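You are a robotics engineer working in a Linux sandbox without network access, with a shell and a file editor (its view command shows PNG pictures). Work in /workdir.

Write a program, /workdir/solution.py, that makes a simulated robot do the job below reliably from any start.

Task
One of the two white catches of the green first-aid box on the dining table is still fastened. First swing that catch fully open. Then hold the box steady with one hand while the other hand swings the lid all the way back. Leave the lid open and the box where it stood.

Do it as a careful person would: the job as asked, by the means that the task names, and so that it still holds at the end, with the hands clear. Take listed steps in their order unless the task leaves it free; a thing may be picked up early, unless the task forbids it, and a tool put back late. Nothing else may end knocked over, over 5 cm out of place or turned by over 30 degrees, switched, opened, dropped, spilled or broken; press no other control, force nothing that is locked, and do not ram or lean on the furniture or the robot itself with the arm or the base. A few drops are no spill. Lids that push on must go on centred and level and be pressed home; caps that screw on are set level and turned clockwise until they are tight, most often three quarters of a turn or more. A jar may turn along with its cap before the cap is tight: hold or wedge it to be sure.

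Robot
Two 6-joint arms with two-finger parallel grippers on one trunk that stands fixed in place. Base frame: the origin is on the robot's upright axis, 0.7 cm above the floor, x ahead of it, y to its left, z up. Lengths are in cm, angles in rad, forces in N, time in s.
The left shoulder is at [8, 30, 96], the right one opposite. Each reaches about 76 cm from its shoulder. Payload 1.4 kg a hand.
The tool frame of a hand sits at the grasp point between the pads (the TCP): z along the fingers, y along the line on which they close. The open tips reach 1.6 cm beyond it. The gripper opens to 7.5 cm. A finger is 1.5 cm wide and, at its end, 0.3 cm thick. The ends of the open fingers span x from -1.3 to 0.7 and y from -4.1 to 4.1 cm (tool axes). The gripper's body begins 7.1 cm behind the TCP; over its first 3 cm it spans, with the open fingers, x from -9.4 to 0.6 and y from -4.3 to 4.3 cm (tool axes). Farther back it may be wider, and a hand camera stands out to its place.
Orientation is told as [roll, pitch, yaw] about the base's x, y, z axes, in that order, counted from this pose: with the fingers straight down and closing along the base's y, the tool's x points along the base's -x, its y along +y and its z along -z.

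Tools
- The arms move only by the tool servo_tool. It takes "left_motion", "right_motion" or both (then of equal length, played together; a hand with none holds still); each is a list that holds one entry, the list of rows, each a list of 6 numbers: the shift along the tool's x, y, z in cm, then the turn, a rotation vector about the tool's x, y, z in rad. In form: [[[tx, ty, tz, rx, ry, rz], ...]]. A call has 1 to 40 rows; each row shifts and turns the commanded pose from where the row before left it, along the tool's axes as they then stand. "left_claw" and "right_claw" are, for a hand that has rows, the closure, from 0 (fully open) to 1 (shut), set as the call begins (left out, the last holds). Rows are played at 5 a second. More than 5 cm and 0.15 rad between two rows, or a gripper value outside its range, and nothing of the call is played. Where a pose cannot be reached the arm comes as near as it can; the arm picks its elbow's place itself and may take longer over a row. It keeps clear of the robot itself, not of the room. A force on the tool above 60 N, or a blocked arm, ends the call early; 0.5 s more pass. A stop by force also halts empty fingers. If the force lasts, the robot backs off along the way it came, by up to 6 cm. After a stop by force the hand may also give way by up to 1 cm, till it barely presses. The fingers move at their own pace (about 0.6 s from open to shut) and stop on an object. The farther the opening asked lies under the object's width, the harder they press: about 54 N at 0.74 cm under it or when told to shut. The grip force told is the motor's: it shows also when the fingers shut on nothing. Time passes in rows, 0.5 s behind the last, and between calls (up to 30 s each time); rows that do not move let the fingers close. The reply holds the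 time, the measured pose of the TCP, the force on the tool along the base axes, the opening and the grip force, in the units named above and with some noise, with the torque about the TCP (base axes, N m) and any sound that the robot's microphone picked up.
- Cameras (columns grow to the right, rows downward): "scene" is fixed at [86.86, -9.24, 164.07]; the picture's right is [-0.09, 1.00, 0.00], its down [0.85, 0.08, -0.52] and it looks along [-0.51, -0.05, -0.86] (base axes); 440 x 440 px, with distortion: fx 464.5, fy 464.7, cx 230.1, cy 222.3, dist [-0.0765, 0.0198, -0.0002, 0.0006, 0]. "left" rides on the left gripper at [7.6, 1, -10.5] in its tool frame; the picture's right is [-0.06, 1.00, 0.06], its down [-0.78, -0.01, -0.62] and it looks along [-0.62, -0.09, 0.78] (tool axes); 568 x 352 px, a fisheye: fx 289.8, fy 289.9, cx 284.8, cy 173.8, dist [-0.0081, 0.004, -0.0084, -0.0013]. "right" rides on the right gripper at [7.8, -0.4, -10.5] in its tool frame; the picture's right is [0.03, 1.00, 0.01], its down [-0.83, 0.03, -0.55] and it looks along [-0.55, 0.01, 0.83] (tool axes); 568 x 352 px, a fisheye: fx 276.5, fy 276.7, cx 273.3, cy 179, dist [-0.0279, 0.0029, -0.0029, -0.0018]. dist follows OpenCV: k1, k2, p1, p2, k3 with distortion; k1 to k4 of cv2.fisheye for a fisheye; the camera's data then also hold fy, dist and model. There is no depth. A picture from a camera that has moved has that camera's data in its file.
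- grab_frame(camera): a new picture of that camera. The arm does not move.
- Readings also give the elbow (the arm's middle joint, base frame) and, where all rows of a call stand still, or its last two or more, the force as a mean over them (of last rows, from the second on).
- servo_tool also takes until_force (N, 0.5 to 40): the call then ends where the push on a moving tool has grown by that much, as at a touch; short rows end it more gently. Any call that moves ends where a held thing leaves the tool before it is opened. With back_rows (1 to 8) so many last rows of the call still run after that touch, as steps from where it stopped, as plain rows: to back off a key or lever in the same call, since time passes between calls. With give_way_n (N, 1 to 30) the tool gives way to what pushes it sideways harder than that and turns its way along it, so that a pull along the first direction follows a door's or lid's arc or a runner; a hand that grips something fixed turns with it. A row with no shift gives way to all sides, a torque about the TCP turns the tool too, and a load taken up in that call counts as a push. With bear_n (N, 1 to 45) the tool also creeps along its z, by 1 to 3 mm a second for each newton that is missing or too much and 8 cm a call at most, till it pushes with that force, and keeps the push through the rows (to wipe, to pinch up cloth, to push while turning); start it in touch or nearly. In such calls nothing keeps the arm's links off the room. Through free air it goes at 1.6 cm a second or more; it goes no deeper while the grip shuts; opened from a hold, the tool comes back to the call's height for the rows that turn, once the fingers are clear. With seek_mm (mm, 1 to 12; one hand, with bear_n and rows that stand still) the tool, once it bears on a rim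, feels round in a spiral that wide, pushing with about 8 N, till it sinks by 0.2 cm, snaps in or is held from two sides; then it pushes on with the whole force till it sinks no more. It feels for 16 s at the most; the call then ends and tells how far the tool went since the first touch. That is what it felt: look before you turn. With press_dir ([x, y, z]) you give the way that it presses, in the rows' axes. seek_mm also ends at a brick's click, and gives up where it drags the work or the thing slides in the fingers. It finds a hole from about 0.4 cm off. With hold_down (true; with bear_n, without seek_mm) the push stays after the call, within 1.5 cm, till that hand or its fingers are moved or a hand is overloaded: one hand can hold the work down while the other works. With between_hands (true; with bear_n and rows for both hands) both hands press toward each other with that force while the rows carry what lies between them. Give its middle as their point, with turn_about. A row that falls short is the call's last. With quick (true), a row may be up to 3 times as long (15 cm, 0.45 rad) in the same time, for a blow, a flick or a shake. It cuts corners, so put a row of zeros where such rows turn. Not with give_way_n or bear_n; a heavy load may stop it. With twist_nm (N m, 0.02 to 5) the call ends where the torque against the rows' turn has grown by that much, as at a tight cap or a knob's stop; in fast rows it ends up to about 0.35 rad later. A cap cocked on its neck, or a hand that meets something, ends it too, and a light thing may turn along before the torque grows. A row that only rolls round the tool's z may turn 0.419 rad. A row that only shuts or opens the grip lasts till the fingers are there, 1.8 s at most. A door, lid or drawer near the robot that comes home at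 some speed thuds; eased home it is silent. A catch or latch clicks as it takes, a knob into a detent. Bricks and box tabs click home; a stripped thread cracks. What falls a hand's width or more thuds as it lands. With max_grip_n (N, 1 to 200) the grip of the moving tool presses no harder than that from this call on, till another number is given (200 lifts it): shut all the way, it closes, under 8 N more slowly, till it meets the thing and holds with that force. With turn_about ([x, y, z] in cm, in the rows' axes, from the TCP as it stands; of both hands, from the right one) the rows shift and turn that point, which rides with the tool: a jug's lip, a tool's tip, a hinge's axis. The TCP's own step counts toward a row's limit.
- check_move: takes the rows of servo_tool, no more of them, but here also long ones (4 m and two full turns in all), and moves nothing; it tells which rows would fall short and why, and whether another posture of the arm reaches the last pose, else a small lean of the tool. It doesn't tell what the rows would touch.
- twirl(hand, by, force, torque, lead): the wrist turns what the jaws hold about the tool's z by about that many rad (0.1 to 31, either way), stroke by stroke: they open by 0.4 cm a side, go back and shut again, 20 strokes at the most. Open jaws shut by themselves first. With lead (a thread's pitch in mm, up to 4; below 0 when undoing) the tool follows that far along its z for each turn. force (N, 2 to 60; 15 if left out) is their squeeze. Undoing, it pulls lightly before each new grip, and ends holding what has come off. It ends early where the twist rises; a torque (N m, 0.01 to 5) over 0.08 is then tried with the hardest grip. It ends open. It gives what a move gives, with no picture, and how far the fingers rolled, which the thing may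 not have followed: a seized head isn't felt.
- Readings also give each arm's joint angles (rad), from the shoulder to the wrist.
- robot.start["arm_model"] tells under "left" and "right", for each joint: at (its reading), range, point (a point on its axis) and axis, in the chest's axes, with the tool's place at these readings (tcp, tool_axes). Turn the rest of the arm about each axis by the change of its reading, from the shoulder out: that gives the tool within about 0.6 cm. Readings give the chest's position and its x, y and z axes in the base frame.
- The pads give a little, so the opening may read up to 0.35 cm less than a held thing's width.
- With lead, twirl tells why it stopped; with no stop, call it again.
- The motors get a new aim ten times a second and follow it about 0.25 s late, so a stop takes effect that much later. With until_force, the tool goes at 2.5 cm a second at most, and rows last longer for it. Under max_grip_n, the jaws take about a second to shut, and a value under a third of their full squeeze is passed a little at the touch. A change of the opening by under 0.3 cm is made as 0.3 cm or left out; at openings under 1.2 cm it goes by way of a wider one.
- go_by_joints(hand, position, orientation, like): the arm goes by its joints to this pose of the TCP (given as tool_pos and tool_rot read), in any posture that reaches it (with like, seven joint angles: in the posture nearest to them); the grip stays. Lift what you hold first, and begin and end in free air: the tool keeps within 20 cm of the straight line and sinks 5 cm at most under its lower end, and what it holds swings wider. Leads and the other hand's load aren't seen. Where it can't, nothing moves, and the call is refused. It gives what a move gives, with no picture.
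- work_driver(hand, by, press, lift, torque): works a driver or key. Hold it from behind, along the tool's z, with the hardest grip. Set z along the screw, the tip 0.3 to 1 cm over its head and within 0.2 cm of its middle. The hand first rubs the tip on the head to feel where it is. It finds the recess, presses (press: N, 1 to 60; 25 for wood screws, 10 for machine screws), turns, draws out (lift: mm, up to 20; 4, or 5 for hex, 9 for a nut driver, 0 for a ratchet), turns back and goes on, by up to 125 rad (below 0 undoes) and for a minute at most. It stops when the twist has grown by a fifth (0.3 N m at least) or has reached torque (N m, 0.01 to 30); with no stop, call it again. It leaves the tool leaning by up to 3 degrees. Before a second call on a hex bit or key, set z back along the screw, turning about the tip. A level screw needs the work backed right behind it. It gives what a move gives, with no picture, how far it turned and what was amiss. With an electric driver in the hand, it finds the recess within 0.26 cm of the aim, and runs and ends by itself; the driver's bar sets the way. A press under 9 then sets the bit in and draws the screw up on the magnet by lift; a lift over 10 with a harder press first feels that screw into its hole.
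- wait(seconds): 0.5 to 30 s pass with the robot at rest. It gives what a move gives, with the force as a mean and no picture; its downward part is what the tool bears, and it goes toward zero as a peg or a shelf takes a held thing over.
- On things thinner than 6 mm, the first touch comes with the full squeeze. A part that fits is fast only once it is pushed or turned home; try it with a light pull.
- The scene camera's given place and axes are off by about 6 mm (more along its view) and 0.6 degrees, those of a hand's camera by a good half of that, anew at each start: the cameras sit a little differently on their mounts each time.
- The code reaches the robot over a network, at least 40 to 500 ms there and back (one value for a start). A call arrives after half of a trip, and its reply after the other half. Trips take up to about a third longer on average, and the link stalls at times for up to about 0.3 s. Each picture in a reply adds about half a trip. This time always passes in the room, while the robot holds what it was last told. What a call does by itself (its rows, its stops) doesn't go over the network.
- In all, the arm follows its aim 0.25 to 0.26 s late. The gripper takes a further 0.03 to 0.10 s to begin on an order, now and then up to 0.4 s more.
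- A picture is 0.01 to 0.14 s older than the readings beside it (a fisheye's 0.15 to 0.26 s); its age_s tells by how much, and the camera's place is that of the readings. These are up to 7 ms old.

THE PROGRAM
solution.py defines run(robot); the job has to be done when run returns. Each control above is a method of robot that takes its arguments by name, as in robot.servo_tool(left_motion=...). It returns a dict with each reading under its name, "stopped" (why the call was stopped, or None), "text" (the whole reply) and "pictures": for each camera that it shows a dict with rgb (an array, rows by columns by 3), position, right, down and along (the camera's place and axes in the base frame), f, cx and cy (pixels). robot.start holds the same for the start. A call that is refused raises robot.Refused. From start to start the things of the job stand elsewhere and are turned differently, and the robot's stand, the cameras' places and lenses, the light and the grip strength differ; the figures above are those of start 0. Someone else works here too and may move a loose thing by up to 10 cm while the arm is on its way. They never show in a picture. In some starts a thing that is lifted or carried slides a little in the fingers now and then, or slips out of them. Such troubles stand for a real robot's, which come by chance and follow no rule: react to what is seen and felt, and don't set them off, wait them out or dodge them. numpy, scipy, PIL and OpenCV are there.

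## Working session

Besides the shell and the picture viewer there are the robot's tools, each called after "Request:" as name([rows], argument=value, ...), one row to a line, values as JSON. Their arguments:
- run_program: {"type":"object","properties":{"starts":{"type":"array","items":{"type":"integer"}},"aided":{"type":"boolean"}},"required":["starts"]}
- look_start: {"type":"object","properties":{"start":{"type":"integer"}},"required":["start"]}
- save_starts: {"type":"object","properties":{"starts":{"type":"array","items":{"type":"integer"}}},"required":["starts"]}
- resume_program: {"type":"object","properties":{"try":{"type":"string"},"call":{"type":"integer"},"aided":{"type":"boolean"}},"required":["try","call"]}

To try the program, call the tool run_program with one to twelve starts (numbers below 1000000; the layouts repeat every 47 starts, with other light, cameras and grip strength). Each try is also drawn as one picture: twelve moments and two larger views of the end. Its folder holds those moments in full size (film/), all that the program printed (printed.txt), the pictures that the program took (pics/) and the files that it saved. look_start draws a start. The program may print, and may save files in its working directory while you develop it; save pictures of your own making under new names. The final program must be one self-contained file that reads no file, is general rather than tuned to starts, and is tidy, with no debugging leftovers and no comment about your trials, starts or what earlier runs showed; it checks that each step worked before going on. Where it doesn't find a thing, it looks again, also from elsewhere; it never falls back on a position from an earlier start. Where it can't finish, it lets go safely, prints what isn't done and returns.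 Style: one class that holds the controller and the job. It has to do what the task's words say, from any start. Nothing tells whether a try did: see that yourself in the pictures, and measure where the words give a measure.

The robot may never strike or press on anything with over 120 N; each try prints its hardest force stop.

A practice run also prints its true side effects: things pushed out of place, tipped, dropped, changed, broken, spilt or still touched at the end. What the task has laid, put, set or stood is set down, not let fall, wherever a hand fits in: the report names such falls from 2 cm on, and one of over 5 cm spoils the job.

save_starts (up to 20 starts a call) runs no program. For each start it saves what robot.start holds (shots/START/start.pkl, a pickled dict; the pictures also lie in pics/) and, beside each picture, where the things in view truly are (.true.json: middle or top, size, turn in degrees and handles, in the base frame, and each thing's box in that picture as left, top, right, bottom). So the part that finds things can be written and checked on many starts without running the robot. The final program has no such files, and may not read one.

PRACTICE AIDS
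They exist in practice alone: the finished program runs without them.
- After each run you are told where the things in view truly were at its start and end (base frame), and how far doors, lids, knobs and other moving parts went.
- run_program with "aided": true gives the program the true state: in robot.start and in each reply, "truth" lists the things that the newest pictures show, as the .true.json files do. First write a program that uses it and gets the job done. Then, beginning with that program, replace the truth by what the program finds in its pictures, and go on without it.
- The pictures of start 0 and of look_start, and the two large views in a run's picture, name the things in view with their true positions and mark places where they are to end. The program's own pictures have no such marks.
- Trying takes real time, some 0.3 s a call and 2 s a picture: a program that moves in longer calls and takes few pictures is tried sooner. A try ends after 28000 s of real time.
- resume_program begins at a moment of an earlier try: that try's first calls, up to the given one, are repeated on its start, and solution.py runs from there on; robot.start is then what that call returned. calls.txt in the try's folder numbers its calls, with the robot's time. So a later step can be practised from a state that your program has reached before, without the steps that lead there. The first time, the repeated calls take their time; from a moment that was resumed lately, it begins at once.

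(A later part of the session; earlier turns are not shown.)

```bash
cd /workdir && wc -l src/*.py && cat src/a_geom.py src/c_plan.py
```

```text
  184 src/a_geom.py
  298 src/b_vision.py
  291 src/c_plan.py
  492 src/d_job.py
 1265 total
"""Open the green first-aid box: unfasten its catch, then hold the box and swing the lid back.

Lengths are in cm, angles in rad, forces in N. The box frame has its origin on the table under
the middle of the box, u along its length, v toward its hinge and z up.
"""
import contextlib
import itertools
from collections import namedtuple

import cv2
import numpy as np
from numpy.linalg import inv, norm
from scipy.spatial.distance import cdist
from scipy.spatial.transform import Rotation

HANDS = ("left", "right")
SIDE = {"left": 1, "right": -1}
DEG = np.pi / 180
X_AXIS, Y_AXIS, Z_AXIS = np.eye(3)

# The arms, by their six moving joints.
JOINT_LOW = np.array([-2.58, -1.536, 0.242, -1.536, 0.035, -2.06])
JOINT_HIGH = np.array([3.02, 2.06, 3.05, 1.536, 3.107, 2.06])
JOINT_STIFFNESS = np.array([80.0, 80, 80, 10, 10, 10])  # N m / rad
UPPER_ARM, FOREARM, WRIST_LINK, ELBOW_OFFSET = 26.4, 25.22, 7.39, 0.242
SHOULDER = np.array([6.0, 30, 96])
JOINT_FRICTION = np.array([3, 10, 9, 6, 5, 5]) / 1000  # how far the aims run ahead of moving joints, at least
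FREE_LEAD = np.array([9, 32, 24, 22, 14, 14]) / 1000  # how far they may run ahead in free air,
LOADED_LEAD = np.array([12, 45, 40, 65, 65, 30]) / 1000  # with the lid in hand,
MOST_STRAIN = 0.32  # and when pressing
MOST_SPAN = 50.9  # from the shoulder to the end of the forearm
WRIST = np.array([-4.4, 0, -16.65])  # in the tool frame
TIP = np.array([0.1, 0, 1.6])
FULL_OPENING = 7.5
# A finger is straight on the camera's side and flares on the other: z, x of that edge, thickness.
FINGER = np.array([(-7.2, -9.4, 2.9), (-5.7, -7, 2.8), (-3.5, -4.5, 1.8), (-2.5, -3.4, 1.39), (-1.5, -2.68, 0.96),
                   (-0.5, -2.08, 0.69), (0.5, -1.39, 0.52), (1.3, -0.62, 0.38), (1.6, -0.3, 0.3)])
FINGER_FRONT, FINGER_FLARE = 0.65, 38 * DEG

# The box. Its state is three angles: left catch, right catch, lid.
HALF_LENGTH, HALF_DEPTH, RIM, LID_TOP = 12.5, 8.5, 7.0, 8.4
HINGE = np.array([0, 8.7, 7.2])
CATCH_U = (-8.0, 8.0)
CAP_BACK = -8.0  # v of the edge with which a fastened catch overlaps the lid
TAB_WIDTH, TAB_LENGTH, TAB_HEIGHT = 4.0, 1.5, 7.7
CATCH_OPEN, LID_OPEN = 90 * DEG, 100 * DEG
LID = 2
GREEN, WHITE = 1, 2


# ---------------------------------------------------------------- geometry

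def unit(v):
    v = np.asarray(v, float)
    return v / norm(v, axis=-1, keepdims=True)


def turn(axis, angle=1.0):
    """Rotation matrices about an axis, for one angle or for an array of them."""
    vec = np.asarray(axis, float) * np.asarray(angle, float)[..., None]
    return Rotation.from_rotvec(vec.reshape(-1, 3)).as_matrix().reshape(vec.shape + (3,))


def rotvec(R):
    return Rotation.from_matrix(R).as_rotvec()


def pose(R=np.eye(3), p=(0, 0, 0)):
    p = np.asarray(p, float)
    T = np.zeros(np.broadcast_shapes(R.shape[:-2], p.shape[:-1]) + (4, 4))
    T[..., :3, :3], T[..., :3, 3], T[..., 3, 3] = R, p, 1
    return T


def place(R, target, point=TIP):
    """The tool pose of orientation R that puts a point of the tool on the target."""
    return pose(R, target - (R @ np.asarray(point, float)[..., None])[..., 0])


def shifted(T, shift):
    return pose(p=shift) @ T


def backed(T, distance):
    return T @ pose(p=[0, 0, -distance])


def apply(T, points):
    points = np.asarray(points, float)
    if points.ndim == 1:
        return T[..., :3, :3] @ points + T[..., :3, 3]
    return points @ np.swapaxes(T[..., :3, :3], -1, -2) + T[..., None, :3, 3]


def vectors(*columns):
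    return np.stack(np.broadcast_arrays(*columns), -1).astype(float)


def grid(*axes):
    return [a.ravel() for a in np.meshgrid(*axes, indexing="ij")]


def lid_frame(angle):
    return place(turn(-X_AXIS, angle), HINGE, HINGE)


def arc_angle(point):
    """The angle at which a point of the box frame stands about the lid's hinge."""
    return np.arctan2(point[2] - HINGE[2], HINGE[1] - point[1])


def catch_frame(angle):
    pivot = np.array([0, -8.93, 4.7])
    return place(turn(X_AXIS, angle), pivot, pivot)


# ---------------------------------------------------------------- the arm

def inverse_kinematics(hand, T):
    """Joint angles for tool poses, and how far each pose stretches the arm."""
    s = SIDE[hand]
    x, z = T[..., :3, 0], T[..., :3, 2]
    wrist = apply(T, WRIST) - SHOULDER * [1, s, 1]
    heading = np.arctan2(wrist[..., 1], wrist[..., 0])
    ahead = vectors(np.cos(heading), np.sin(heading), 0)
    aside = np.arcsin(np.clip((z * np.cross(Z_AXIS, ahead)).sum(-1), -1, 1))
    dip = np.arctan2(-z[..., 2], (z * ahead).sum(-1))
    out = norm(wrist[..., :2], axis=-1) - 2 - WRIST_LINK * np.cos(dip)
    height = wrist[..., 2] + WRIST_LINK * np.sin(dip)
    span = np.hypot(out, height)
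    a, b = UPPER_ARM, FOREARM
    rise = np.arctan2(height, out) + np.arccos(np.clip((a * a + span ** 2 - b * b) / (2 * a * span), -1, 1))
    elbow = ELBOW_OFFSET + np.arccos(np.clip((span ** 2 - a * a - b * b) / (2 * a * b), -1, 1))
    under = -ahead * np.sin(dip)[..., None] - Z_AXIS * np.cos(dip)[..., None]
    roll = np.arctan2((np.cross(under, x) * z).sum(-1), (under * x).sum(-1))
    return vectors(-s * heading, np.pi / 2 - rise, elbow, dip + rise - elbow, np.pi / 2 + s * aside, -s * roll), span


def forward_kinematics(hand, q):
    """The tool pose, and a point and the direction of each joint's axis."""
    s = SIDE[hand]
    q = np.moveaxis(np.asarray(q, float), -1, 0)[..., None]
    ahead = X_AXIS * np.cos(q[0]) - s * Y_AXIS * np.sin(q[0])
    across = np.cross(Z_AXIS, ahead)

    def raised(angle):
        return ahead * np.cos(angle) + Z_AXIS * np.sin(angle)

    rise, aside, roll = np.pi / 2 - q[1], s * (q[4] - np.pi / 2), -s * q[5]
    dip = q[3] + q[2] - rise
    base = SHOULDER * [1, s, 1] + 0 * ahead
    shoulder = base + 2 * ahead
    elbow = shoulder + UPPER_ARM * raised(rise)
    knuckle = elbow + FOREARM * raised(rise - q[2] + ELBOW_OFFSET)
    wrist = knuckle + WRIST_LINK * raised(-dip)
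    under = raised(-dip - np.pi / 2)
    z = raised(-dip) * np.cos(aside) + across * np.sin(aside)
    x = under * np.cos(roll) + np.cross(z, under) * np.sin(roll)
    points = np.stack([base, shoulder, elbow, knuckle, wrist, wrist], -2)
    axes = np.stack([0 * ahead - s * Z_AXIS, across, across, across, -s * under, -s * z], -2)
    return place(np.stack([x, np.cross(z, x), z], -1), wrist, WRIST), points, axes


def within_reach(hand, T):
    """Tool poses, pointed farther outward about their fingertips where they would overstretch the arm."""
    tip = apply(T, TIP)
    axis = unit(np.cross(tip - apply(T, WRIST), tip - SHOULDER * [1, SIDE[hand], 1]))
    for _ in range(8):
        excess = np.clip(inverse_kinematics(hand, T)[1] - MOST_SPAN, 0, 1)
        T = place(turn(axis, excess / 25) @ T[..., :3, :3], tip)
    return T


def tip_levers(hand, q):
    """How each joint shifts the fingertips, in cm / rad."""
    T, points, axes = forward_kinematics(hand, q)
    return np.cross(axes, apply(T, TIP)[..., None, :] - points)


def joint_torques(hand, q, force):
    """The joint torques (N m) with which the fingertips exert a force."""
    return tip_levers(hand, q) @ force / 100


# ---------------------------------------------------------------- planning

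# Balls (x, y, z, radius) in the tool frame that cover the hand but for its fingertips.
HAND_BALLS = np.array(
    [(x, s * y, z, r) for s in (-1, 1) for x, y, z, r in
     [(-0.5, 2.6, -4.5, 1.2), (-4.2, 2.6, -4.5, 1.2), (-1.2, 3, -8.6, 2), (-4.4, 3, -8.6, 2), (-7.6, 3, -8.6, 2)]]
    + [(-4.4, 0, -12, 4), (-4.4, 0, -16.6, 4.5), (2, 0, -11.5, 1.5), (5, 0, -11.5, 1.5), (8.6, 0, -11.4, 2.4)])
# Balls that cover the arm: the joint at which their link begins, how far along the link and out from it, radius.
LINK_BALLS = np.array([(3, 6.4, 6, 3.8), (2, 25, 0, 5), (2, 20, 1, 4.6), (2, 15, 2.4, 3.6), (2, 10, 3.5, 3.6),
                       (2, 4, 3.5, 7), (1, 26.4, 0, 5.6), (1, 20, 0, 5), (1, 13, 0, 5), (1, 5, 0, 6)])
ARM_RADII = np.r_[HAND_BALLS[:, 3], LINK_BALLS[:, 3]]
FINGERTIPS = vectors(*grid([-1], [-3.5, 0, 3.5], [0.6, -2]))
CLUTTER_HEIGHT = 8.0  # room left under wrists and cameras for whatever else stands on the table
PRY_FORCES = -np.array([(0, 1, 15), (0, 4, 24), (0, 7, 36), (0, 11, 45)])
SQUEEZE, HOLDING_FORCE = 12, 7
BRACE_CREEP = 0.8  # how far a bracing hand presses on as the lid rises, in cm / rad
CATCH_STROKE = [(-8.7, 8.75), (-9.5, 8.5), (-10.3, 7.6), (-11.1, 6.6), (-11.5, 5.6), (-11.6, 4.6)]  # v, z of the tips
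SWING_ANGLES = np.linspace(0, LID_OPEN, 11)
RIM_OPENING = 2.6
HANDY_PLACE = np.array([48.0, 0, 83])
UNFIT = 1000.0

# A grip on the lid's tab, in the shut lid's frame: the tool's orientation, how it turns against the lid over the
# swing, a spot at the tab, the point of the tool on that spot, and the opening. A fingertip that hooks under the
# tab slides so far on under the lid as that rises; a pinch does not slide.
Grip = namedtuple("Grip", "R spin spot pad opening slide cost")
# A hold on the box: shut fingertips against a wall with this outward normal, then, from the lid
# angle crack on, the fingers over that wall's rim with this opening.
Hold = namedtuple("Hold", "brace normal crack rim opening cost")


def pick(options, index):
    return type(options)(*(field[index] for field in options))


def joined(*families):
    return type(families[0])(*map(np.concatenate, zip(*families)))


def cheapest(cost, most):
    return np.argsort(cost)[:min(most, (cost < UNFIT / 4).sum())]


def penalty(value, good, bad):
    """0 where a value is good, rising to 1 where it gets bad, and over UNFIT beyond that."""
    x = np.maximum((value - good) / (bad - good), 0)
    return np.where(x > 1, UNFIT * x, x * x)


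def hover(G):
    return shifted(backed(G, 4), 2.5 * Z_AXIS)


def lookout(hand):
    """A tool pose from which the hand's camera overlooks the table in front of the robot."""
    return pose(turn(Z_AXIS, -0.6 * SIDE[hand]) @ turn(Y_AXIS, np.pi - 0.4), [30, 14 * SIDE[hand], 104])


def arm_balls(hand, T, q):
    _, joints, axes = forward_kinematics(hand, q)
    link = LINK_BALLS[:, 0].astype(int)
    along = unit(joints[..., link + 1, :] - joints[..., link, :])
    links = joints[..., link, :] + LINK_BALLS[:, 1:2] * along + LINK_BALLS[:, 2:3] * np.cross(along, axes[..., link, :])
    return np.concatenate([apply(T, HAND_BALLS[:, :3]), links], -2)


def lid_clearance(balls, angle, radii=ARM_RADII):
    local = apply(lid_frame(-angle), balls) - (RIM + LID_TOP) / 2 * Z_AXIS
    gap = norm(np.maximum(np.abs(local) - [HALF_LENGTH, HALF_DEPTH, (LID_TOP - RIM) / 2], 0), axis=-1)
    return (gap - radii).min(-1)


def arm_clearance(balls, others, radii=ARM_RADII):
    gap = cdist(balls.reshape(-1, 3), others).reshape(*balls.shape[:-1], -1)
    return (gap - radii[:, None] - ARM_RADII).min((-1, -2))


def joint_margin(q):
    return np.minimum(q - JOINT_LOW, JOINT_HIGH - q).min(-1)


def rate(hand, box, G, lid=0.0):
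    """How awkward tool poses G (box frame) are; also their joint angles and the balls of the arm."""
    q, span = inverse_kinematics(hand, box @ G)
    world = arm_balls(hand, box @ G, q)
    balls = apply(inv(box), world)
    cost = (3 * penalty(span, 45, 50.7) + 2 * penalty(joint_margin(q), 0.35, 0.1)
            + penalty((world[..., 0] - ARM_RADII)[..., :len(HAND_BALLS)].min(-1), 21, 15)
            + penalty((balls[..., 2] - ARM_RADII)[..., 10:].min(-1), CLUTTER_HEIGHT + 3, CLUTTER_HEIGHT + 0.3)
            + penalty(lid_clearance(balls, lid), 2, 0.3))
    return cost, q, balls


def fingertip_corners(G):
    return apply(G, finger_sections(0, TIP[2:]).reshape(-1, 3))


def plan_press(box, u, v):
    """The hand and the pose that set the shut fingertips on the lid, right behind a place on it.

    The fingers part toward the box's front, and the front one stands a little higher than the other.
    """
    tilt, skew, lean, flip = grid(np.arange(14, 25, 2) * DEG, np.arange(-24, 25, 6) * DEG,
                                  np.arange(-50, 51, 5) * DEG, [0, np.pi])
    R = turn(Z_AXIS, skew) @ turn(-X_AXIS, tilt) @ turn(Y_AXIS, np.pi + lean) @ turn(Z_AXIS, flip)
    corners = fingertip_corners(pose(R))
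    lowest = corners[np.arange(len(R)), corners[..., 2].argmin(1)]
    G = pose(R, vectors(u - lowest[:, 0], v - corners[..., 1].min(1), LID_TOP - lowest[:, 2]))
    plans = []
    for hand in HANDS:
        cost, q, _ = rate(hand, box, G)
        torque = joint_torques(hand, q, box[:3, :3] @ PRY_FORCES[2])
        cost += (0.3 * rate(hand, box, hover(G))[0] + 6 * penalty(np.abs(torque[:, 3:]).max(1), 1.5, 7)
                 + penalty(joint_margin(q + torque / JOINT_STIFFNESS), 0.25, 0.05)
                 + penalty(np.abs(tilt - 16 * DEG), 0, 9 * DEG) + 2 * penalty(np.abs(skew), 0, 25 * DEG)
                 + penalty(np.abs(lean), 0, 51 * DEG))
        plans += [(cost[i], hand, G[i]) for i in cheapest(cost, 1)]
    return min(plans, key=lambda plan: plan[0])[1:] if plans else None


def pinching_grips():
    """Grips across the tab's length, in which the tab can pivot between the pads as the lid swings.

    The hand leans over the lid by an angle that goes from first to last (below 0: out in front of it),
    and along the box by slant; flip is 1 with the camera on the side of the lid's top, else -1.
    """
    ways = [(first, last, 0, flip) for flip, low, high in ((1, -160, 44), (-1, -195, 0))
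            for first in range(-76, high + 1, 4) for last in range(first, low - 1, -10)]
    ways += [(first, last, slant, 1) for slant in (-24, -16, -8, 8, 16, 24)
             for first in range(0, 45, 4) for last in range(first, -17, -4)]
    first, last, slant, flip = (np.array(ways) * [DEG, DEG, DEG, 1]).T
    R = turn(-X_AXIS, first) @ turn(Y_AXIS, np.pi + slant) @ turn(Z_AXIS, flip * np.pi / 2)
    edge = np.clip(first + (flip < 0) * FINGER_FLARE, 0, 1)
    stand_off = np.maximum(1.05, (0.75 + 0.7 * np.sin(edge)) / np.cos(edge))
    depth = np.minimum(0.8, 0.95 - TAB_WIDTH / 2 * np.abs(np.sin(slant))) - 0.3 * np.sin(edge)
    cost = (4 * ((last - first) / LID_OPEN) ** 2 + 4 * np.abs(slant) + 4 * penalty(np.abs(slant), 8 * DEG, 25 * DEG)
            + 2 * penalty(edge, 15 * DEG, 46 * DEG))
    return Grip(R, vectors(first - last, 0, 0), vectors(0, -HALF_DEPTH - stand_off, TAB_HEIGHT),
                vectors(0, 0, depth), np.full(len(R), TAB_WIDTH + 2.2), 0 * cost, cost)


def hooking_grips():
    """The lower of the open fingers lifts the tab; the hand comes from the front (bearing 0) or from a side."""
    flip, bearing, dip, bank, follow, swerve = grid(
        [-1, 1], np.arange(-50, 91, 10) * DEG, np.arange(30, 55, 8) * DEG, np.arange(-20, 21, 20) * DEG,
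        np.arange(-20, 61, 20) * DEG, np.arange(-30, 31, 30) * DEG)
    R = turn(Z_AXIS, -flip * bearing) @ turn(-X_AXIS, np.pi / 2 + dip) @ turn(Z_AXIS, (1 + flip) * np.pi / 2 + bank)
    spin = rotvec(turn(X_AXIS, LID_OPEN) @ turn(Z_AXIS, swerve) @ turn(-X_AXIS, follow))
    tip = TIP + vectors(0, -flip * FULL_OPENING / 2, 0)
    edges = finger_sections(0, np.linspace(1.6, -3, 24))[0]
    finger = np.linspace(edges[:, :2], edges[:, 2:], 6).reshape(-1, 3) - TIP
    u, v, z = np.moveaxis(apply(pose(R), finger * vectors(1, -flip, 1)[:, None]), -1, 0)
    stand_off = v.max(1) + 0.25
    under_tab = (np.abs(u) < TAB_WIDTH / 2) & (v > stand_off[:, None] - TAB_LENGTH)
    drop = np.where(under_tab, z, 0).max(1)
    spot = vectors(0, -HALF_DEPTH - stand_off, TAB_HEIGHT - 0.8 - drop)
    slide = 0.2 + drop / np.sin(dip) * (norm(R[:, 1:, 2], axis=1) - R[:, 1, 2])
    overlap = np.where(np.abs(u) < TAB_WIDTH / 2 - 0.5, v, -1).max(1) - stand_off + TAB_LENGTH
    slope = np.arccos(np.cos(dip) * np.cos(bank))
    cost = (follow ** 2 + swerve ** 2 + 3 * penalty(slope, 35 * DEG, 60 * DEG) + penalty(dip, 38 * DEG, 28 * DEG)
            + 2 * penalty(overlap, 1.25, 0.9) + bank ** 2)
    grips = Grip(R, spin, spot, tip, np.full(len(R), FULL_OPENING), slide, cost)
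    upper_tip = (tip * [1, -1, 1])[:, None]
    room = [lid_clearance(apply(tab_pose(grips, 1.07 * angle), upper_tip), angle, 0) for angle in SWING_ANGLES]
    return grips._replace(cost=cost + penalty(np.min(room, axis=0), 3, 1.8))


def tab_spot(grip, angle):
    return grip.spot + vectors(0, np.clip(1.3 * (angle - 5 * DEG), 0, grip.slide), 0)


def tab_pose(grip, angle):
    """The tool pose (box frame) of a grip on the tab, with the lid at that angle."""
    return lid_frame(angle) @ place(turn(grip.spin, angle / LID_OPEN) @ grip.R, tab_spot(grip, angle), grip.pad)


def finger_points(G, opening):
    return apply(G, finger_sections(opening, np.linspace(1.6, -5.7, 20)).reshape(-1, 3))


def against_wall(G, normal):
    """Tool poses, shifted so that their shut fingers touch the walls with these outward normals."""
    gap = (finger_points(G, 0) * normal[:, None]).sum(2).min(1) - np.abs(normal) @ [HALF_LENGTH, HALF_DEPTH, 0]
    return shifted(G, -gap[:, None] * normal)


def wall_holds(end, rim, opening, cost):
    """Holds with these poses on the rim of an end wall, each with its brace and the lid angle that it needs."""
    points = finger_points(rim, opening)
    elevation = np.arctan2(points[..., 2] + (0.8 if opening else 1.6) - RIM, HALF_DEPTH - points[..., 1])
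    crack = np.where(np.abs(points[..., 0]) < HALF_LENGTH, elevation, 0).max(1)
    normal = vectors(end, 0, 0)
    brace = against_wall(shifted(rim, vectors(0, 0, RIM - 1.2 - apply(rim, TIP)[:, 2])), normal)
    return Hold(brace, normal, crack, rim, np.full(len(rim), opening), cost + 8 * penalty(crack, 8 * DEG, 52 * DEG))


def pinching_holds():
    """The fingers pinch the wall; the hand tilts outward, clear of the lid, and may lean along the wall."""
    end, v, tilt, lean, flip = grid([-1, 1], np.arange(-6, 5, 2), np.arange(35, 56, 5) * DEG,
                                    np.arange(-50, 51, 10) * DEG, [-1, 1])
    R = turn(Y_AXIS, end * tilt) @ turn(X_AXIS, np.pi + lean) @ turn(Z_AXIS, flip * np.pi / 2)
    rim = place(R, vectors(end * (HALF_LENGTH - 0.5), v, RIM - 0.6 - 0.55 * np.tan(tilt)))
    return wall_holds(end, rim, RIM_OPENING, 3 * penalty(tilt, 33 * DEG, 61 * DEG) + (lean / (60 * DEG)) ** 2)


def pressing_holds():
    """The shut fingers lie across the wall's rim and press the box down on the table, where a pinch is out of reach."""
    end, v, tilt, lean, roll = grid([-1, 1], np.arange(-6, 5, 2), np.arange(35, 76, 10) * DEG,
                                    np.arange(-60, 61, 10) * DEG, np.arange(0, 360, 20) * DEG)
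    R = turn(Y_AXIS, end * tilt) @ turn(X_AXIS, np.pi + lean) @ turn(Z_AXIS, roll)
    points = finger_points(place(R, np.zeros(3)), 0)
    outward = points[..., 0] * end[:, None]
    on_rim, beyond = (np.where(outward > distance, points[..., 2], 9).min(1) for distance in (0.8, 1.8))
    rim = place(R, vectors(end * (HALF_LENGTH - 1.0), v, RIM - on_rim))
    return wall_holds(end, rim, 0, 4 + 3 * penalty(np.abs(beyond - on_rim), 0.2, 0.7) + (lean / (60 * DEG)) ** 2)


def backing_holds():
    """The shut fingers stay against the back wall, which the swing pushes on them, where no end is within reach."""
    u, tilt, heading, roll = grid(np.arange(-10, 11, 5), np.arange(40, 71, 10) * DEG,
                                  np.arange(-40, 41, 20) * DEG, np.arange(0, 360, 30) * DEG)
    R = turn(Z_AXIS, heading) @ turn(X_AXIS, np.pi - tilt) @ turn(Z_AXIS, roll)
    normal = np.tile(Y_AXIS, (len(R), 1))
    brace = against_wall(place(R, vectors(u, HALF_DEPTH, RIM - 2.5)), normal)
    return Hold(brace, normal, np.full(len(R), LID_OPEN), brace, 0 * u, 16 + np.abs(u) / 10 + heading ** 2)


def plan_swings(hand, box):
    """The best feasible grips for a hand to carry the tab through the lid's arc, and the arm's balls on it."""
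    grips = joined(pinching_grips(), hooking_grips())
    grips = pick(grips, cheapest(grips.cost + rate(hand, box, tab_pose(grips, 0))[0], 2500))
    G = np.stack([tab_pose(grips, angle) for angle in SWING_ANGLES], 1)
    cost, q, balls = rate(hand, box, G, SWING_ANGLES)
    cost = (grips.cost + cost.max(1) + cost.mean(1) + penalty(np.abs(np.diff(q, axis=1)).max((1, 2)), 0.3, 0.7)
            + 0.3 * rate(hand, box, hover(G[:, 0]))[0] + 0.3 * rate(hand, box, backed(G[:, -1], 4), LID_OPEN)[0])
    keep = cheapest(cost, 300)
    return pick(grips._replace(cost=cost), keep), balls[keep]


def plan_holds(hand, box):
    """The best feasible holds for a hand, and the arm's balls in them."""
    for holds in (pinching_holds(), pressing_holds(), backing_holds()):
        holds = pick(holds, cheapest(holds.cost + rate(hand, box, holds.rim)[0], 1500))
        cost, _, balls = rate(hand, box, holds.rim)
        swept = np.min([lid_clearance(balls, angle) for angle in SWING_ANGLES], axis=0)
        hover_cost, _, hover_balls = rate(hand, box, hover(holds.brace))
        cost += holds.cost + penalty(swept, 1.5, 0.2) + 0.3 * rate(hand, box, holds.brace)[0] + 0.3 * hover_cost
        for i in cheapest(cost, 80):
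            yield pick(holds._replace(cost=cost), i), balls[i], hover_balls[i]


def plan_lid(box):
    """Which hand swings the lid with what grip, and how the other one holds the box."""
    plans = []
    for swinger, holder in itertools.permutations(HANDS):
        grips, swing_balls = plan_swings(swinger, box)
        for hold, hold_balls, hover_balls in plan_holds(holder, box) if len(swing_balls) else ():
            gap = np.c_[arm_clearance(swing_balls[:, ::2], hold_balls), arm_clearance(swing_balls[:, 0], hover_balls)]
            cost = hold.cost + grips.cost + 4 * penalty(gap.min(1), 8, 3.5)
            plans += [(cost[i], swinger, pick(grips, i), holder, hold) for i in cheapest(cost, 1)]
    return min(plans, key=lambda plan: plan[0])[1:] if plans else None


def travel_shortfalls(hand, box, lid, q, other_balls):
    """By how much an arm at joint angles q comes too near the table, the lid, the trunk, the other arm, its limits."""
    T = forward_kinematics(hand, q)[0]
    arm = arm_balls(hand, T, q)
    balls, radii = np.concatenate([apply(T, FINGERTIPS), arm], -2), np.r_[np.ones(len(FINGERTIPS)), ARM_RADII]
    local = apply(inv(box), balls)
    return np.maximum(0, vectors(LID_TOP + 3 - (local[..., 2] - radii).min(-1), 4 - lid_clearance(local, lid, radii),
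                                 15 - (arm[..., 0] - ARM_RADII)[..., :len(HAND_BALLS)].min(-1),
                                 5 - arm_clearance(balls, other_balls, radii), 20 * (0.15 - joint_margin(q))))


def plan_travel(hand, box, lid, start, goal, other_balls):
    """Tool poses (base frame) from start to goal, joint by joint, bent round what is in the way; None if that fails."""
    first, last = inverse_kinematics(hand, within_reach(hand, np.array([start, goal])))[0]
    share = np.linspace(0, 1, 33)[:, None]
    share -= 0.08 * np.sin(2 * np.pi * share)
    waves = np.sin(np.pi * share * [1, 2, 3, 4]) / [1, 2, 4, 6]
    low = np.where(np.arange(6) == 2, min(first[2], last[2], 0.6), JOINT_LOW)
    path, random = first + share * (last - first), np.random.default_rng(0)
    unavoidable = np.c_[1 - share, share] ** 8 @ travel_shortfalls(hand, box, lid, path[[0, -1]], other_balls)
    for spread in 0.5 * 0.8 ** np.arange(14):
        bends = np.r_[np.zeros((1, 4, 6)), random.normal(0, spread, (100, 4, 6))]
        paths = np.clip(path + waves @ bends, low, JOINT_HIGH)
        shortfalls = np.maximum(travel_shortfalls(hand, box, lid, paths, other_balls) - unavoidable, 0)
        best = ((shortfalls ** 2).sum((1, 2)) + 30 * (np.diff(paths, axis=1) ** 2).sum((1, 2))).argmin()
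        path, shortfall = paths[best], shortfalls[best]
    if shortfall.max() < 1.5:
        return forward_kinematics(hand, path[1:])[0]
```

```bash
cd /workdir && cat src/d_job.py
```

```text
# ---------------------------------------------------------------- the job

def motion_rows(start, path, step):
    """servo_tool rows that lead from a pose through the poses of a path."""
    rows = []
    for goal in path:
        spin, shift = rotvec(start[:3, :3].T @ goal[:3, :3]), goal[:3, 3] - start[:3, 3]
        share = np.linspace(0, 1, 2 + int(max(norm(shift) / step, norm(spin) / 0.14)))
        poses = pose(start[:3, :3] @ turn(spin, share), start[:3, 3] + share[:, None] * shift)
        steps = inv(poses[:-1]) @ poses[1:]
        rows += np.c_[steps[:, :3, 3], rotvec(steps[:, :3, :3])].tolist()
        start = goal
    return rows


def displacement(box, other):
    """How far the box's corners lie apart in two poses, at most."""
    corners = vectors(*grid([-HALF_LENGTH, HALF_LENGTH], [-HALF_DEPTH, HALF_DEPTH], [0]))
    return norm(apply(box, corners) - apply(other, corners), axis=1).max()


def require(condition, trouble):
    if not condition:
        raise RuntimeError(trouble)


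class FirstAidOpener:
    """Drives the two soft arms by their cameras, and does the job with them."""

    def __init__(self, robot):
        self.robot = robot
        self.troubles = (RuntimeError, robot.Refused)
        self.reading = robot.start
        self.aim = {hand: self.measured(hand) for hand in HANDS}
        self.rest_pose = {hand: shifted(self.aim[hand], [-5, 9 * SIDE[hand], 7]) for hand in HANDS}
        self.mount = {}
        for hand in HANDS:
            picture = robot.start["pictures"][hand]
            self.mount[hand] = camera_mount(picture, inv(self.aim[hand]) @ camera_pose(picture))
        # Where a hand truly is, against its readings: a shift (base frame) and a turn (tool frame).
        self.error = {hand: (np.zeros(3), np.eye(3)) for hand in HANDS}
        self.at_box = []
        self.tab_grips, self.braces = {}, {}
        self.box = self.origin = None
        self.state = np.zeros(3)

    # ---- readings

    def measured(self, hand):
        R = Rotation.from_euler("xyz", self.reading[f"{hand}_tool_rot"]).as_matrix() @ np.diag([-1.0, 1, -1])
        return pose(R, self.reading[f"{hand}_tool_pos"])

    def opening(self, hand):
        return self.reading[f"{hand}_grip_width"]

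    def holds(self, hand):
        return self.opening(hand) > 0.25 and abs(self.reading[f"{hand}_gripper_force"]) > 3

    def balls(self, hand):
        T = self.measured(hand)
        return arm_balls(hand, T, inverse_kinematics(hand, T)[0])

    def corrected(self, hand):
        shift, twist = self.error[hand]
        return shifted(self.measured(hand) @ pose(twist), shift)

    def where(self, hand):
        """The hand's true pose in the box frame."""
        return inv(self.box) @ self.corrected(hand)

    def as_read(self, hand, G):
        """What the readings tell when the hand truly is at G of the box frame."""
        shift, twist = self.error[hand]
        return within_reach(hand, shifted(self.box @ G, -shift) @ pose(twist.T))

    def miss(self, hand, G):
        return apply(self.where(hand), TIP) - apply(G, TIP)

    # ---- motion

    def play(self, paths, step=1.0, rest=1, **options):
        """Lead the aims of one or both hands along their paths (base frame); False if a grip gave on the way."""
        rows = {hand: motion_rows(self.aim[hand], path, step) for hand, path in paths.items()}
        count = max(map(len, rows.values())) + rest
        rows = {hand: own + [[0.0] * 6] * (count - len(own)) for hand, own in rows.items()}
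        for first in range(0, count, 40):
            chunk = {hand: own[first:first + 40] for hand, own in rows.items()}
            self.reading = self.robot.servo_tool(**{f"{hand}_motion": [own] for hand, own in chunk.items()}, **options)
            stop = self.reading["stopped"]
            if stop:
                self.aim = {hand: self.measured(hand) for hand in HANDS}
                require("left the tool" in stop, stop)
                return False
            for hand, own in chunk.items():
                for row in own:
                    self.aim[hand] = self.aim[hand] @ pose(turn(row[3:]), row[:3])
                if f"{hand} hand out of reach" in self.reading["text"]:
                    self.aim[hand] = self.measured(hand)
        return True

    def grip(self, hand, opening, force=200, rest=3):
        self.play({hand: []}, rest=rest, max_grip_n=force, **{f"{hand}_claw": max(0, 1 - opening / FULL_OPENING)})

    def squeeze(self, hand):
        """Shut the fingers gently, and let what they hold settle between them."""
        self.grip(hand, 0, SQUEEZE)
        self.play({hand: []}, rest=3)

    def lead(self, hand):
        """The arm's joint angles, and how far their aims are ahead of them."""
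        q, aim = inverse_kinematics(hand, np.array([self.measured(hand), self.aim[hand]]))[0]
        return q, aim - q

    def travel(self, hand, goal, opening=FULL_OPENING):
        other, = set(HANDS) - {hand}
        if (np.abs(self.lead(hand)[1]) > 2 * FREE_LEAD).any():
            self.aim[hand] = self.measured(hand)
        box = pose(p=HANDY_PLACE - LID_TOP * Z_AXIS) if self.box is None else self.box
        path = plan_travel(hand, box, self.state[LID], self.aim[hand], goal, self.balls(other))
        require(path is not None, f"there is no free way for the {hand} arm")
        self.play({hand: path}, step=3, rest=3, max_grip_n=200, **{f"{hand}_claw": 1 - opening / FULL_OPENING})
        require(norm(apply(self.measured(hand), TIP) - apply(goal, TIP)) < 4, f"the {hand} arm stops on its way")

    def aims_for(self, hand, path, most_lead=FREE_LEAD):
        """Aims for a path (box frame), with the lead that each joint needs against friction and sag."""
        q, lead = self.lead(hand)
        lead, aims = np.clip(lead, -most_lead, most_lead), []
        bounds = np.minimum(lead, -JOINT_FRICTION), np.maximum(lead, JOINT_FRICTION)
        for goal in inverse_kinematics(hand, self.as_read(hand, np.array(path)))[0]:
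            lead = np.clip(lead + 4 * (goal - q), *bounds)
            aims.append(np.clip(goal + lead, JOINT_LOW + 0.01, JOINT_HIGH - 0.01))
            q = goal
        return forward_kinematics(hand, aims)[0]

    def move(self, hand, *path, step=1.0):
        return self.play({hand: self.aims_for(hand, path)}, step)

    def settle(self, hand, G, tolerance=0.12, nudges=6):
        """Move to a pose, then nudge the joints that shift the fingertips best till they are there."""
        self.move(hand, G)
        for _ in range(nudges):
            miss = self.box[:3, :3] @ self.miss(hand, G)
            if norm(miss) < tolerance:
                break
            q, lead = self.lead(hand)
            levers = tip_levers(hand, q)
            lead -= 1.5 * levers @ np.linalg.solve(levers.T @ levers + 9 * np.eye(3), miss)
            self.play({hand: [forward_kinematics(hand, q + np.clip(lead, -2 * FREE_LEAD, 2 * FREE_LEAD))[0]]}, step=0.5)

    def approach(self, hand, G, tolerance):
        """Bring the fingertips to a pose, and check by the hand's camera that they got there."""
        for _ in range(3):
            self.settle(hand, G, tolerance * 0.6)
            self.locate(hand)
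            if norm(self.miss(hand, G)) < tolerance:
                return
        require(norm(self.miss(hand, G)) < 2.5 * tolerance, f"the {hand} hand does not get to its place")

    def arrive(self, hand, G, opening=FULL_OPENING, catch=None):
        """Travel to a pose over the box, and check that the box is still there."""
        self.at_box.append(hand)
        self.travel(hand, self.as_read(hand, G), opening)
        expected = self.box
        self.track_box()
        if displacement(self.box, expected) > 2:
            self.box = expected
            raise RuntimeError("the box has been moved")
        self.locate(hand, catch, HAND_DOUBT)

    def press(self, hand, force, shift=(0, 0, 0)):
        """Aim beyond the hand's place so that the joints' springs exert a force (box frame); False if they cannot."""
        q = inverse_kinematics(hand, shifted(self.measured(hand), shift))[0]
        strain = joint_torques(hand, q, self.box[:3, :3] @ force) / JOINT_STIFFNESS
        goal = q + strain / max(1, np.abs(strain).max() / MOST_STRAIN)
        steps = np.linspace(inverse_kinematics(hand, self.aim[hand])[0], goal, 5)[1:]
        self.play({hand: forward_kinematics(hand, steps)[0]}, step=1.5)
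        return np.abs(strain).max() < MOST_STRAIN

    def withdraw(self, hand):
        """Let go, draw the fingers clear and take the hand to its resting place."""
        grip, lid = self.tab_grips.pop(hand, None), self.state[LID]
        self.braces.pop(hand, None)
        if self.holds(hand):
            self.grip(hand, self.opening(hand) + (2.4 if grip else 1.6))
        way = [self.where(hand)]
        if grip:
            shifts = vectors(0, [0, 0, 0, 0, -3], np.sin(-lid) * np.array([0.3, 0.7, 1.2, 2, 2])) if grip.slide else [[0, -1.8, 0]]
            way = shifted(way[0], shifts @ lid_frame(lid)[:3, :3].T)
        self.move(hand, *way, *[backed(way[-1], distance) for distance in (1, 2, 3)], hover(way[-1]))
        self.travel(hand, self.rest_pose[hand], min(self.opening(hand), FULL_OPENING))
        self.at_box = [other for other in self.at_box if other != hand]

    def let_go(self):
        """Take the hands away after a trouble; a lid that is still carried is laid down first."""
        for hand in 2 * self.at_box[::-1]:
            with contextlib.suppress(*self.troubles):
                if self.carries_lid(hand) and self.state[LID] < 90 * DEG:
                    self.carry_lid(hand, -3 * DEG, 4 * DEG)
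            with contextlib.suppress(*self.troubles):
                if hand in self.at_box:
                    self.withdraw(hand)

    # ---- looking

    def view(self, camera):
        """A new picture, with its colour maps, the pixels that the robot hides, and how well its pose is known."""
        picture = self.robot.grab_frame(camera=camera)["pictures"][camera]
        own_hand = (self.mount[camera], self.opening(camera)) if camera in HANDS else None
        into = inv(self.corrected(camera) @ self.mount[camera] if own_hand else camera_pose(picture))
        arms = []
        for hand in set(HANDS) - {camera}:
            tool = into @ self.corrected(hand)
            fingers = finger_sections(self.opening(hand), np.array([1, -0.5, -2.5])).mean(2).reshape(-1, 3)
            arms += [(apply(tool @ inv(self.measured(hand)), self.balls(hand)), ARM_RADII),
                     (apply(tool, fingers), [0.3, 0.8, 1.5] * 2)]
        return dict(picture, maps=colour_maps(picture), hidden=hidden_pixels(picture, own_hand, arms),
                    slack=2.5 if own_hand else 1.2, doubt=HAND_DOUBT if own_hand else SCENE_DOUBT)

    def locate(self, hand, catch=None, doubt=NEAR_DOUBT):
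        """Find the hand against the box by its camera, and with that the angle of a catch."""
        view = dict(self.view(hand), doubt=doubt)
        C, state = find_hand_camera(view, self.where(hand), self.mount[hand], self.state)
        if catch is not None:
            angles, evidence = scan_catch(view, C, state, catch)
            state[catch] = angles[evidence.argmax()]
            C, state = fit(view, C, state, [catch], 8)
        true, read = self.box @ C @ inv(self.mount[hand]), self.measured(hand)
        shift, twist = true[:3, 3] - read[:3, 3], read[:3, :3].T @ true[:3, :3]
        require(match(view, C, state) > 0.5 and norm(shift) < 7 and norm(rotvec(twist)) < 16 * DEG,
                f"the {hand} camera does not see the box where it should be")
        self.error[hand], self.state = (shift, twist), np.clip(state, 0, [CATCH_OPEN, CATCH_OPEN, LID_OPEN])

    def track_box(self):
        """Follow the box and its lid by the scene camera; False if it does not see them well."""
        quality, box, state = follow_box(self.view("scene"), self.box, self.state)
        if quality > 0.7:
            self.box, self.state[LID] = box, np.clip(state[LID], 0, LID_OPEN)
        return quality > 0.7

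    def views(self):
        """Views of the table, one after the other: as things stand, with the arms aside, from each hand."""
        yield self.view("scene")
        for hand in HANDS:
            self.travel(hand, self.rest_pose[hand])
        yield self.view("scene")
        for hand in HANDS:
            self.travel(hand, lookout(hand))
            view = self.view(hand)
            self.travel(hand, self.rest_pose[hand])
            yield view

    def find_box(self):
        """The box's pose and state, from the first view that shows them well."""
        for view in self.views():
            best = (0,) if self.box is None else follow_box(view, self.box, self.state)
            if best[0] < 0.85:
                farther = (0,) if self.box is None else follow_box(view, self.box, self.state, 45)
                best = max(best, farther, find_shut_box(view), key=lambda found: found[0])
            if best[0] > 0.7:
                return best[1:]
        raise RuntimeError("the first-aid box is not to be seen")

    def survey(self):
        """See how the box stands. Where someone has put the shut box elsewhere, that is its place from now on."""
        box, state = self.find_box()
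        if self.box is None:
            self.origin = box
            self.state[:LID] = state[:LID] if state[:LID].min() == 0 else 0
        elif displacement(box, self.box) > 4.5:
            self.error = {hand: (np.zeros(3), np.eye(3)) for hand in HANDS}
            if state[LID] < 10 * DEG:
                self.origin = box
        self.box, self.state[LID] = box, np.clip(state[LID], 0, LID_OPEN)

    # ---- sliding the box

    def draw_nearer(self):
        """Slide the shut box, under the fingertips, into easier reach."""
        plan, origin = plan_press(self.box, 0, 0), self.origin
        require(plan and self.state[LID] < 10 * DEG and displacement(self.box, origin) < 5, "the box is out of reach")
        hand, G = plan
        self.arrive(hand, hover(G))
        self.grip(hand, 0)
        self.approach(hand, shifted(G, 0.4 * Z_AXIS), 0.5)
        way = unit((HANDY_PLACE - self.box[:3, 3]) * [1, 1, 0])
        for push, distance in ((5, 0), (7, 0), (7, 2.5), (7, 2.5), (0, 0)):
            self.press(hand, -push * Z_AXIS, distance * way)
        self.withdraw(hand)
        self.survey()
        self.origin = origin

    def put_back(self, hand):
        """Slide the open box, by the wall that the hand holds, back to where it stood."""
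        for _ in range(3):
            if not (self.holds(hand) and self.track_box()) or displacement(self.box, self.origin) < 1.5:
                return
            self.play({hand: [self.origin @ inv(self.box) @ self.aim[hand]]}, step=0.3)
            self.box = self.origin

    # ---- the catch

    def pry_catch(self, hand, G, catch, force):
        """Pin the box down with one fingertip on its lid, and let the other finger push the catch off it.

        False if the arm cannot press with that force here.
        """
        self.grip(hand, 0)
        self.approach(hand, shifted(G, [0, 0.7, 1.2]), 0.4)
        self.approach(hand, shifted(G, [0, 0.25, 0.35]), 0.2)
        self.settle(hand, shifted(G, [0, 0.03, 0.05]), nudges=2)
        strong = all([self.press(hand, push) for push in (-5 * Z_AXIS, 0.6 * force, force)])
        self.grip(hand, 2.2)
        for push in (0.4 * force * Z_AXIS, 0 * force):
            self.press(hand, push)
        self.move(hand, shifted(self.where(hand), 1.5 * Z_AXIS), hover(G))
        self.grip(hand, FULL_OPENING)
        self.locate(hand, catch)
        return strong

    def lower_catch(self, hand, G, catch):
        """Lead the shut fingertips down between the lid and the loose catch, which swings it to its stop."""
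        arc = place(G[:3, :3], vectors(CATCH_U[catch], *np.transpose(CATCH_STROKE)))
        self.grip(hand, 0)
        self.approach(hand, shifted(arc[0], 0.6 * Z_AXIS), 0.3)
        self.settle(hand, arc[0], 0.2, nudges=3)
        self.move(hand, *arc[1:-1], step=0.5)
        self.settle(hand, arc[-1], 0.25, nudges=1)
        self.move(hand, shifted(arc[-1], [0, 0.4, 4]), hover(G))
        self.grip(hand, FULL_OPENING)
        self.locate(hand, catch)

    def open_catch(self, catch):
        """Pry a catch loose and swing it down; False if the arm lacks the reach or the strength for it here."""
        plan = plan_press(self.box, CATCH_U[catch], CAP_BACK)
        if not plan:
            return False
        hand, G = plan
        self.arrive(hand, hover(G), catch=catch)
        for force in PRY_FORCES:
            if self.catch_is_loose(catch) or not self.pry_catch(hand, G, catch, force):
                break
        for stroke in range(3):
            if self.catch_is_loose(catch) and not (stroke and self.catch_is_open(catch)):
                self.lower_catch(hand, G, catch)
        self.withdraw(hand)
        return self.catch_is_loose(catch)

    # ---- the lid

    def take_tab(self, hand, grip):
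        """Set the lower finger under the tab, or pinch it."""
        G = tab_pose(grip, self.state[LID])
        outward = lid_frame(self.state[LID])[:3, :3] @ ([0, -2.3, 0] if grip.slide else [0, -1.3, 0.3])
        self.arrive(hand, hover(shifted(G, outward)), grip.opening)
        for _ in range(2):
            self.approach(hand, shifted(G, outward), 0.4)
            self.approach(hand, G, 0.25 if grip.slide else 0.2)
            if not grip.slide:
                self.squeeze(hand)
            if grip.slide or self.holds(hand):
                self.tab_grips[hand] = grip
                return
            self.move(hand, shifted(self.where(hand), 1.4 * outward))
            self.grip(hand, grip.opening)
            self.track_box()
            self.locate(hand)
        raise RuntimeError("the fingers do not get the lid's tab")

    def brace_box(self, hand, hold):
        self.arrive(hand, hover(hold.brace))
        self.grip(hand, 0)
        self.approach(hand, shifted(hold.brace, 0.8 * hold.normal), 0.4)
        self.move(hand, shifted(hold.brace, -0.4 * hold.normal), step=0.3)
        self.braces[hand] = -self.box[:3, :3] @ hold.normal

    def pinch_wall(self, hand, hold):
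        outside = shifted(backed(hold.rim, 2), 0.3 * hold.normal + 0.3 * Z_AXIS)
        for _ in range(2):
            self.move(hand, outside)
            self.grip(hand, hold.opening, rest=2)
            self.approach(hand, outside, 0.45)
            self.approach(hand, hold.rim, 0.35)
            self.squeeze(hand)
            if self.holds(hand):
                return
        raise RuntimeError("the fingers do not get the box's wall")

    def press_wall(self, hand, hold):
        over = shifted(hold.rim, 1.2 * Z_AXIS)
        self.approach(hand, shifted(over, 2 * hold.normal), 0.4)
        self.settle(hand, over, 0.25, nudges=3)
        require(norm(self.miss(hand, over)) < 0.6, "the fingers do not get over the box's wall")
        self.move(hand, shifted(hold.rim, -0.2 * Z_AXIS), step=0.5)
        self.press(hand, -HOLDING_FORCE * Z_AXIS)
        require(norm(self.miss(hand, hold.rim)) < 1.4, "the fingers do not come to rest on the box's wall")

    def hand_angle(self, hand):
        """The lid's angle, to judge by the hand at its tab."""
        grip = self.tab_grips[hand]
        return arc_angle(apply(self.where(hand), grip.pad)) - arc_angle(tab_spot(grip, self.state[LID]))

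    def carries_lid(self, hand):
        grip = self.tab_grips.get(hand)
        return grip and (self.hand_angle(hand) < self.state[LID] + 16 * DEG if grip.slide else self.holds(hand))

    def watch_tab(self, hand):
        """See where the lid has got to, and where the hand is against it."""
        grip = self.tab_grips[hand]
        if self.track_box() and self.holds(hand):
            gap = apply(tab_pose(grip, self.state[LID]), grip.pad) - apply(self.where(hand), grip.pad)
            self.error[hand] = self.error[hand][0] + self.box[:3, :3] @ gap, self.error[hand][1]
        else:
            with contextlib.suppress(RuntimeError):
                self.locate(hand)

    def carry_lid(self, hand, end, slack):
        """Lead the tab along its arc, in stages with a look after each, till the lid is near the end angle."""
        grip, anchor = self.tab_grips[hand], self.box
        for _ in range(9):
            way, start = np.clip(end - self.state[LID], -22 * DEG, 22 * DEG), self.hand_angle(hand)
            if abs(way) < slack:
                return
            steps = np.linspace(0, way, 3 + int(abs(way) / (0.7 * DEG)))[1:]
            arc = [inv(self.box) @ anchor @ tab_pose(grip, start + step) for step in steps]
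            paths = {hand: self.aims_for(hand, arc, FREE_LEAD if grip.slide else LOADED_LEAD)}
            for holder, inward in self.braces.items():
                paths[holder] = shifted(self.aim[holder], BRACE_CREEP * np.outer(np.abs(steps), inward))
            self.play(paths, step=2)
            self.state[LID] = np.clip(self.state[LID] + self.hand_angle(hand) - start, 0, LID_OPEN)
            self.watch_tab(hand)
            require(self.carries_lid(hand) or self.lid_is_open(), "the lid has slipped off the fingers")
        raise RuntimeError("the lid does not follow the hand")

    def open_lid(self):
        """Swing the lid back while the other hand holds the box; False if the arms lack the reach for it here."""
        plan = plan_lid(self.box)
        if not plan:
            return False
        swinger, grip, holder, hold = plan
        self.take_tab(swinger, grip)
        self.brace_box(holder, hold)
        self.track_box()
        self.locate(swinger)
        if hold.crack < LID_OPEN:
            self.carry_lid(swinger, max(hold.crack + 5 * DEG, self.state[LID]), 6 * DEG)
            del self.braces[holder]
            (self.pinch_wall if hold.opening else self.press_wall)(holder, hold)
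        self.carry_lid(swinger, LID_OPEN + 2 * DEG, 3.5 * DEG)
        self.withdraw(swinger)
        self.put_back(holder)
        self.withdraw(holder)
        return True

    # ---- the whole

    def catch_is_loose(self, catch):
        return self.state[catch] > 10 * DEG

    def catch_is_open(self, catch):
        return self.state[catch] > CATCH_OPEN - 6 * DEG

    def lid_is_open(self):
        return self.state[LID] > LID_OPEN - 4 * DEG

    def take_step(self):
        """Look at the box and do what comes next; False if nothing is left to do."""
        self.survey()
        if self.lid_is_open():
            return False
        catch = self.state[:LID].argmin()
        if not (self.open_lid() if self.catch_is_open(catch) else self.open_catch(catch)):
            self.draw_nearer()
        return True

    def do_job(self):
        for _ in range(9):
            try:
                if not self.take_step():
                    break
            except self.troubles as trouble:
                print(f"Letting go to look again: {trouble}.")
                self.let_go()
        checks = {"the catch is not fully open": all(map(self.catch_is_open, range(LID))),
                  "the lid is not all the way back": self.lid_is_open(),
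                  "the box is not where it stood": self.box is None or displacement(self.box, self.origin) < 3,
                  "a hand is not clear of the box": not self.at_box}
        undone = [fault for fault, fine in checks.items() if not fine]
        print("Not done: " + "; ".join(undone) + "." if undone else "Done: the catch and the lid are open.")


def run(robot):
    FirstAidOpener(robot).do_job()
```

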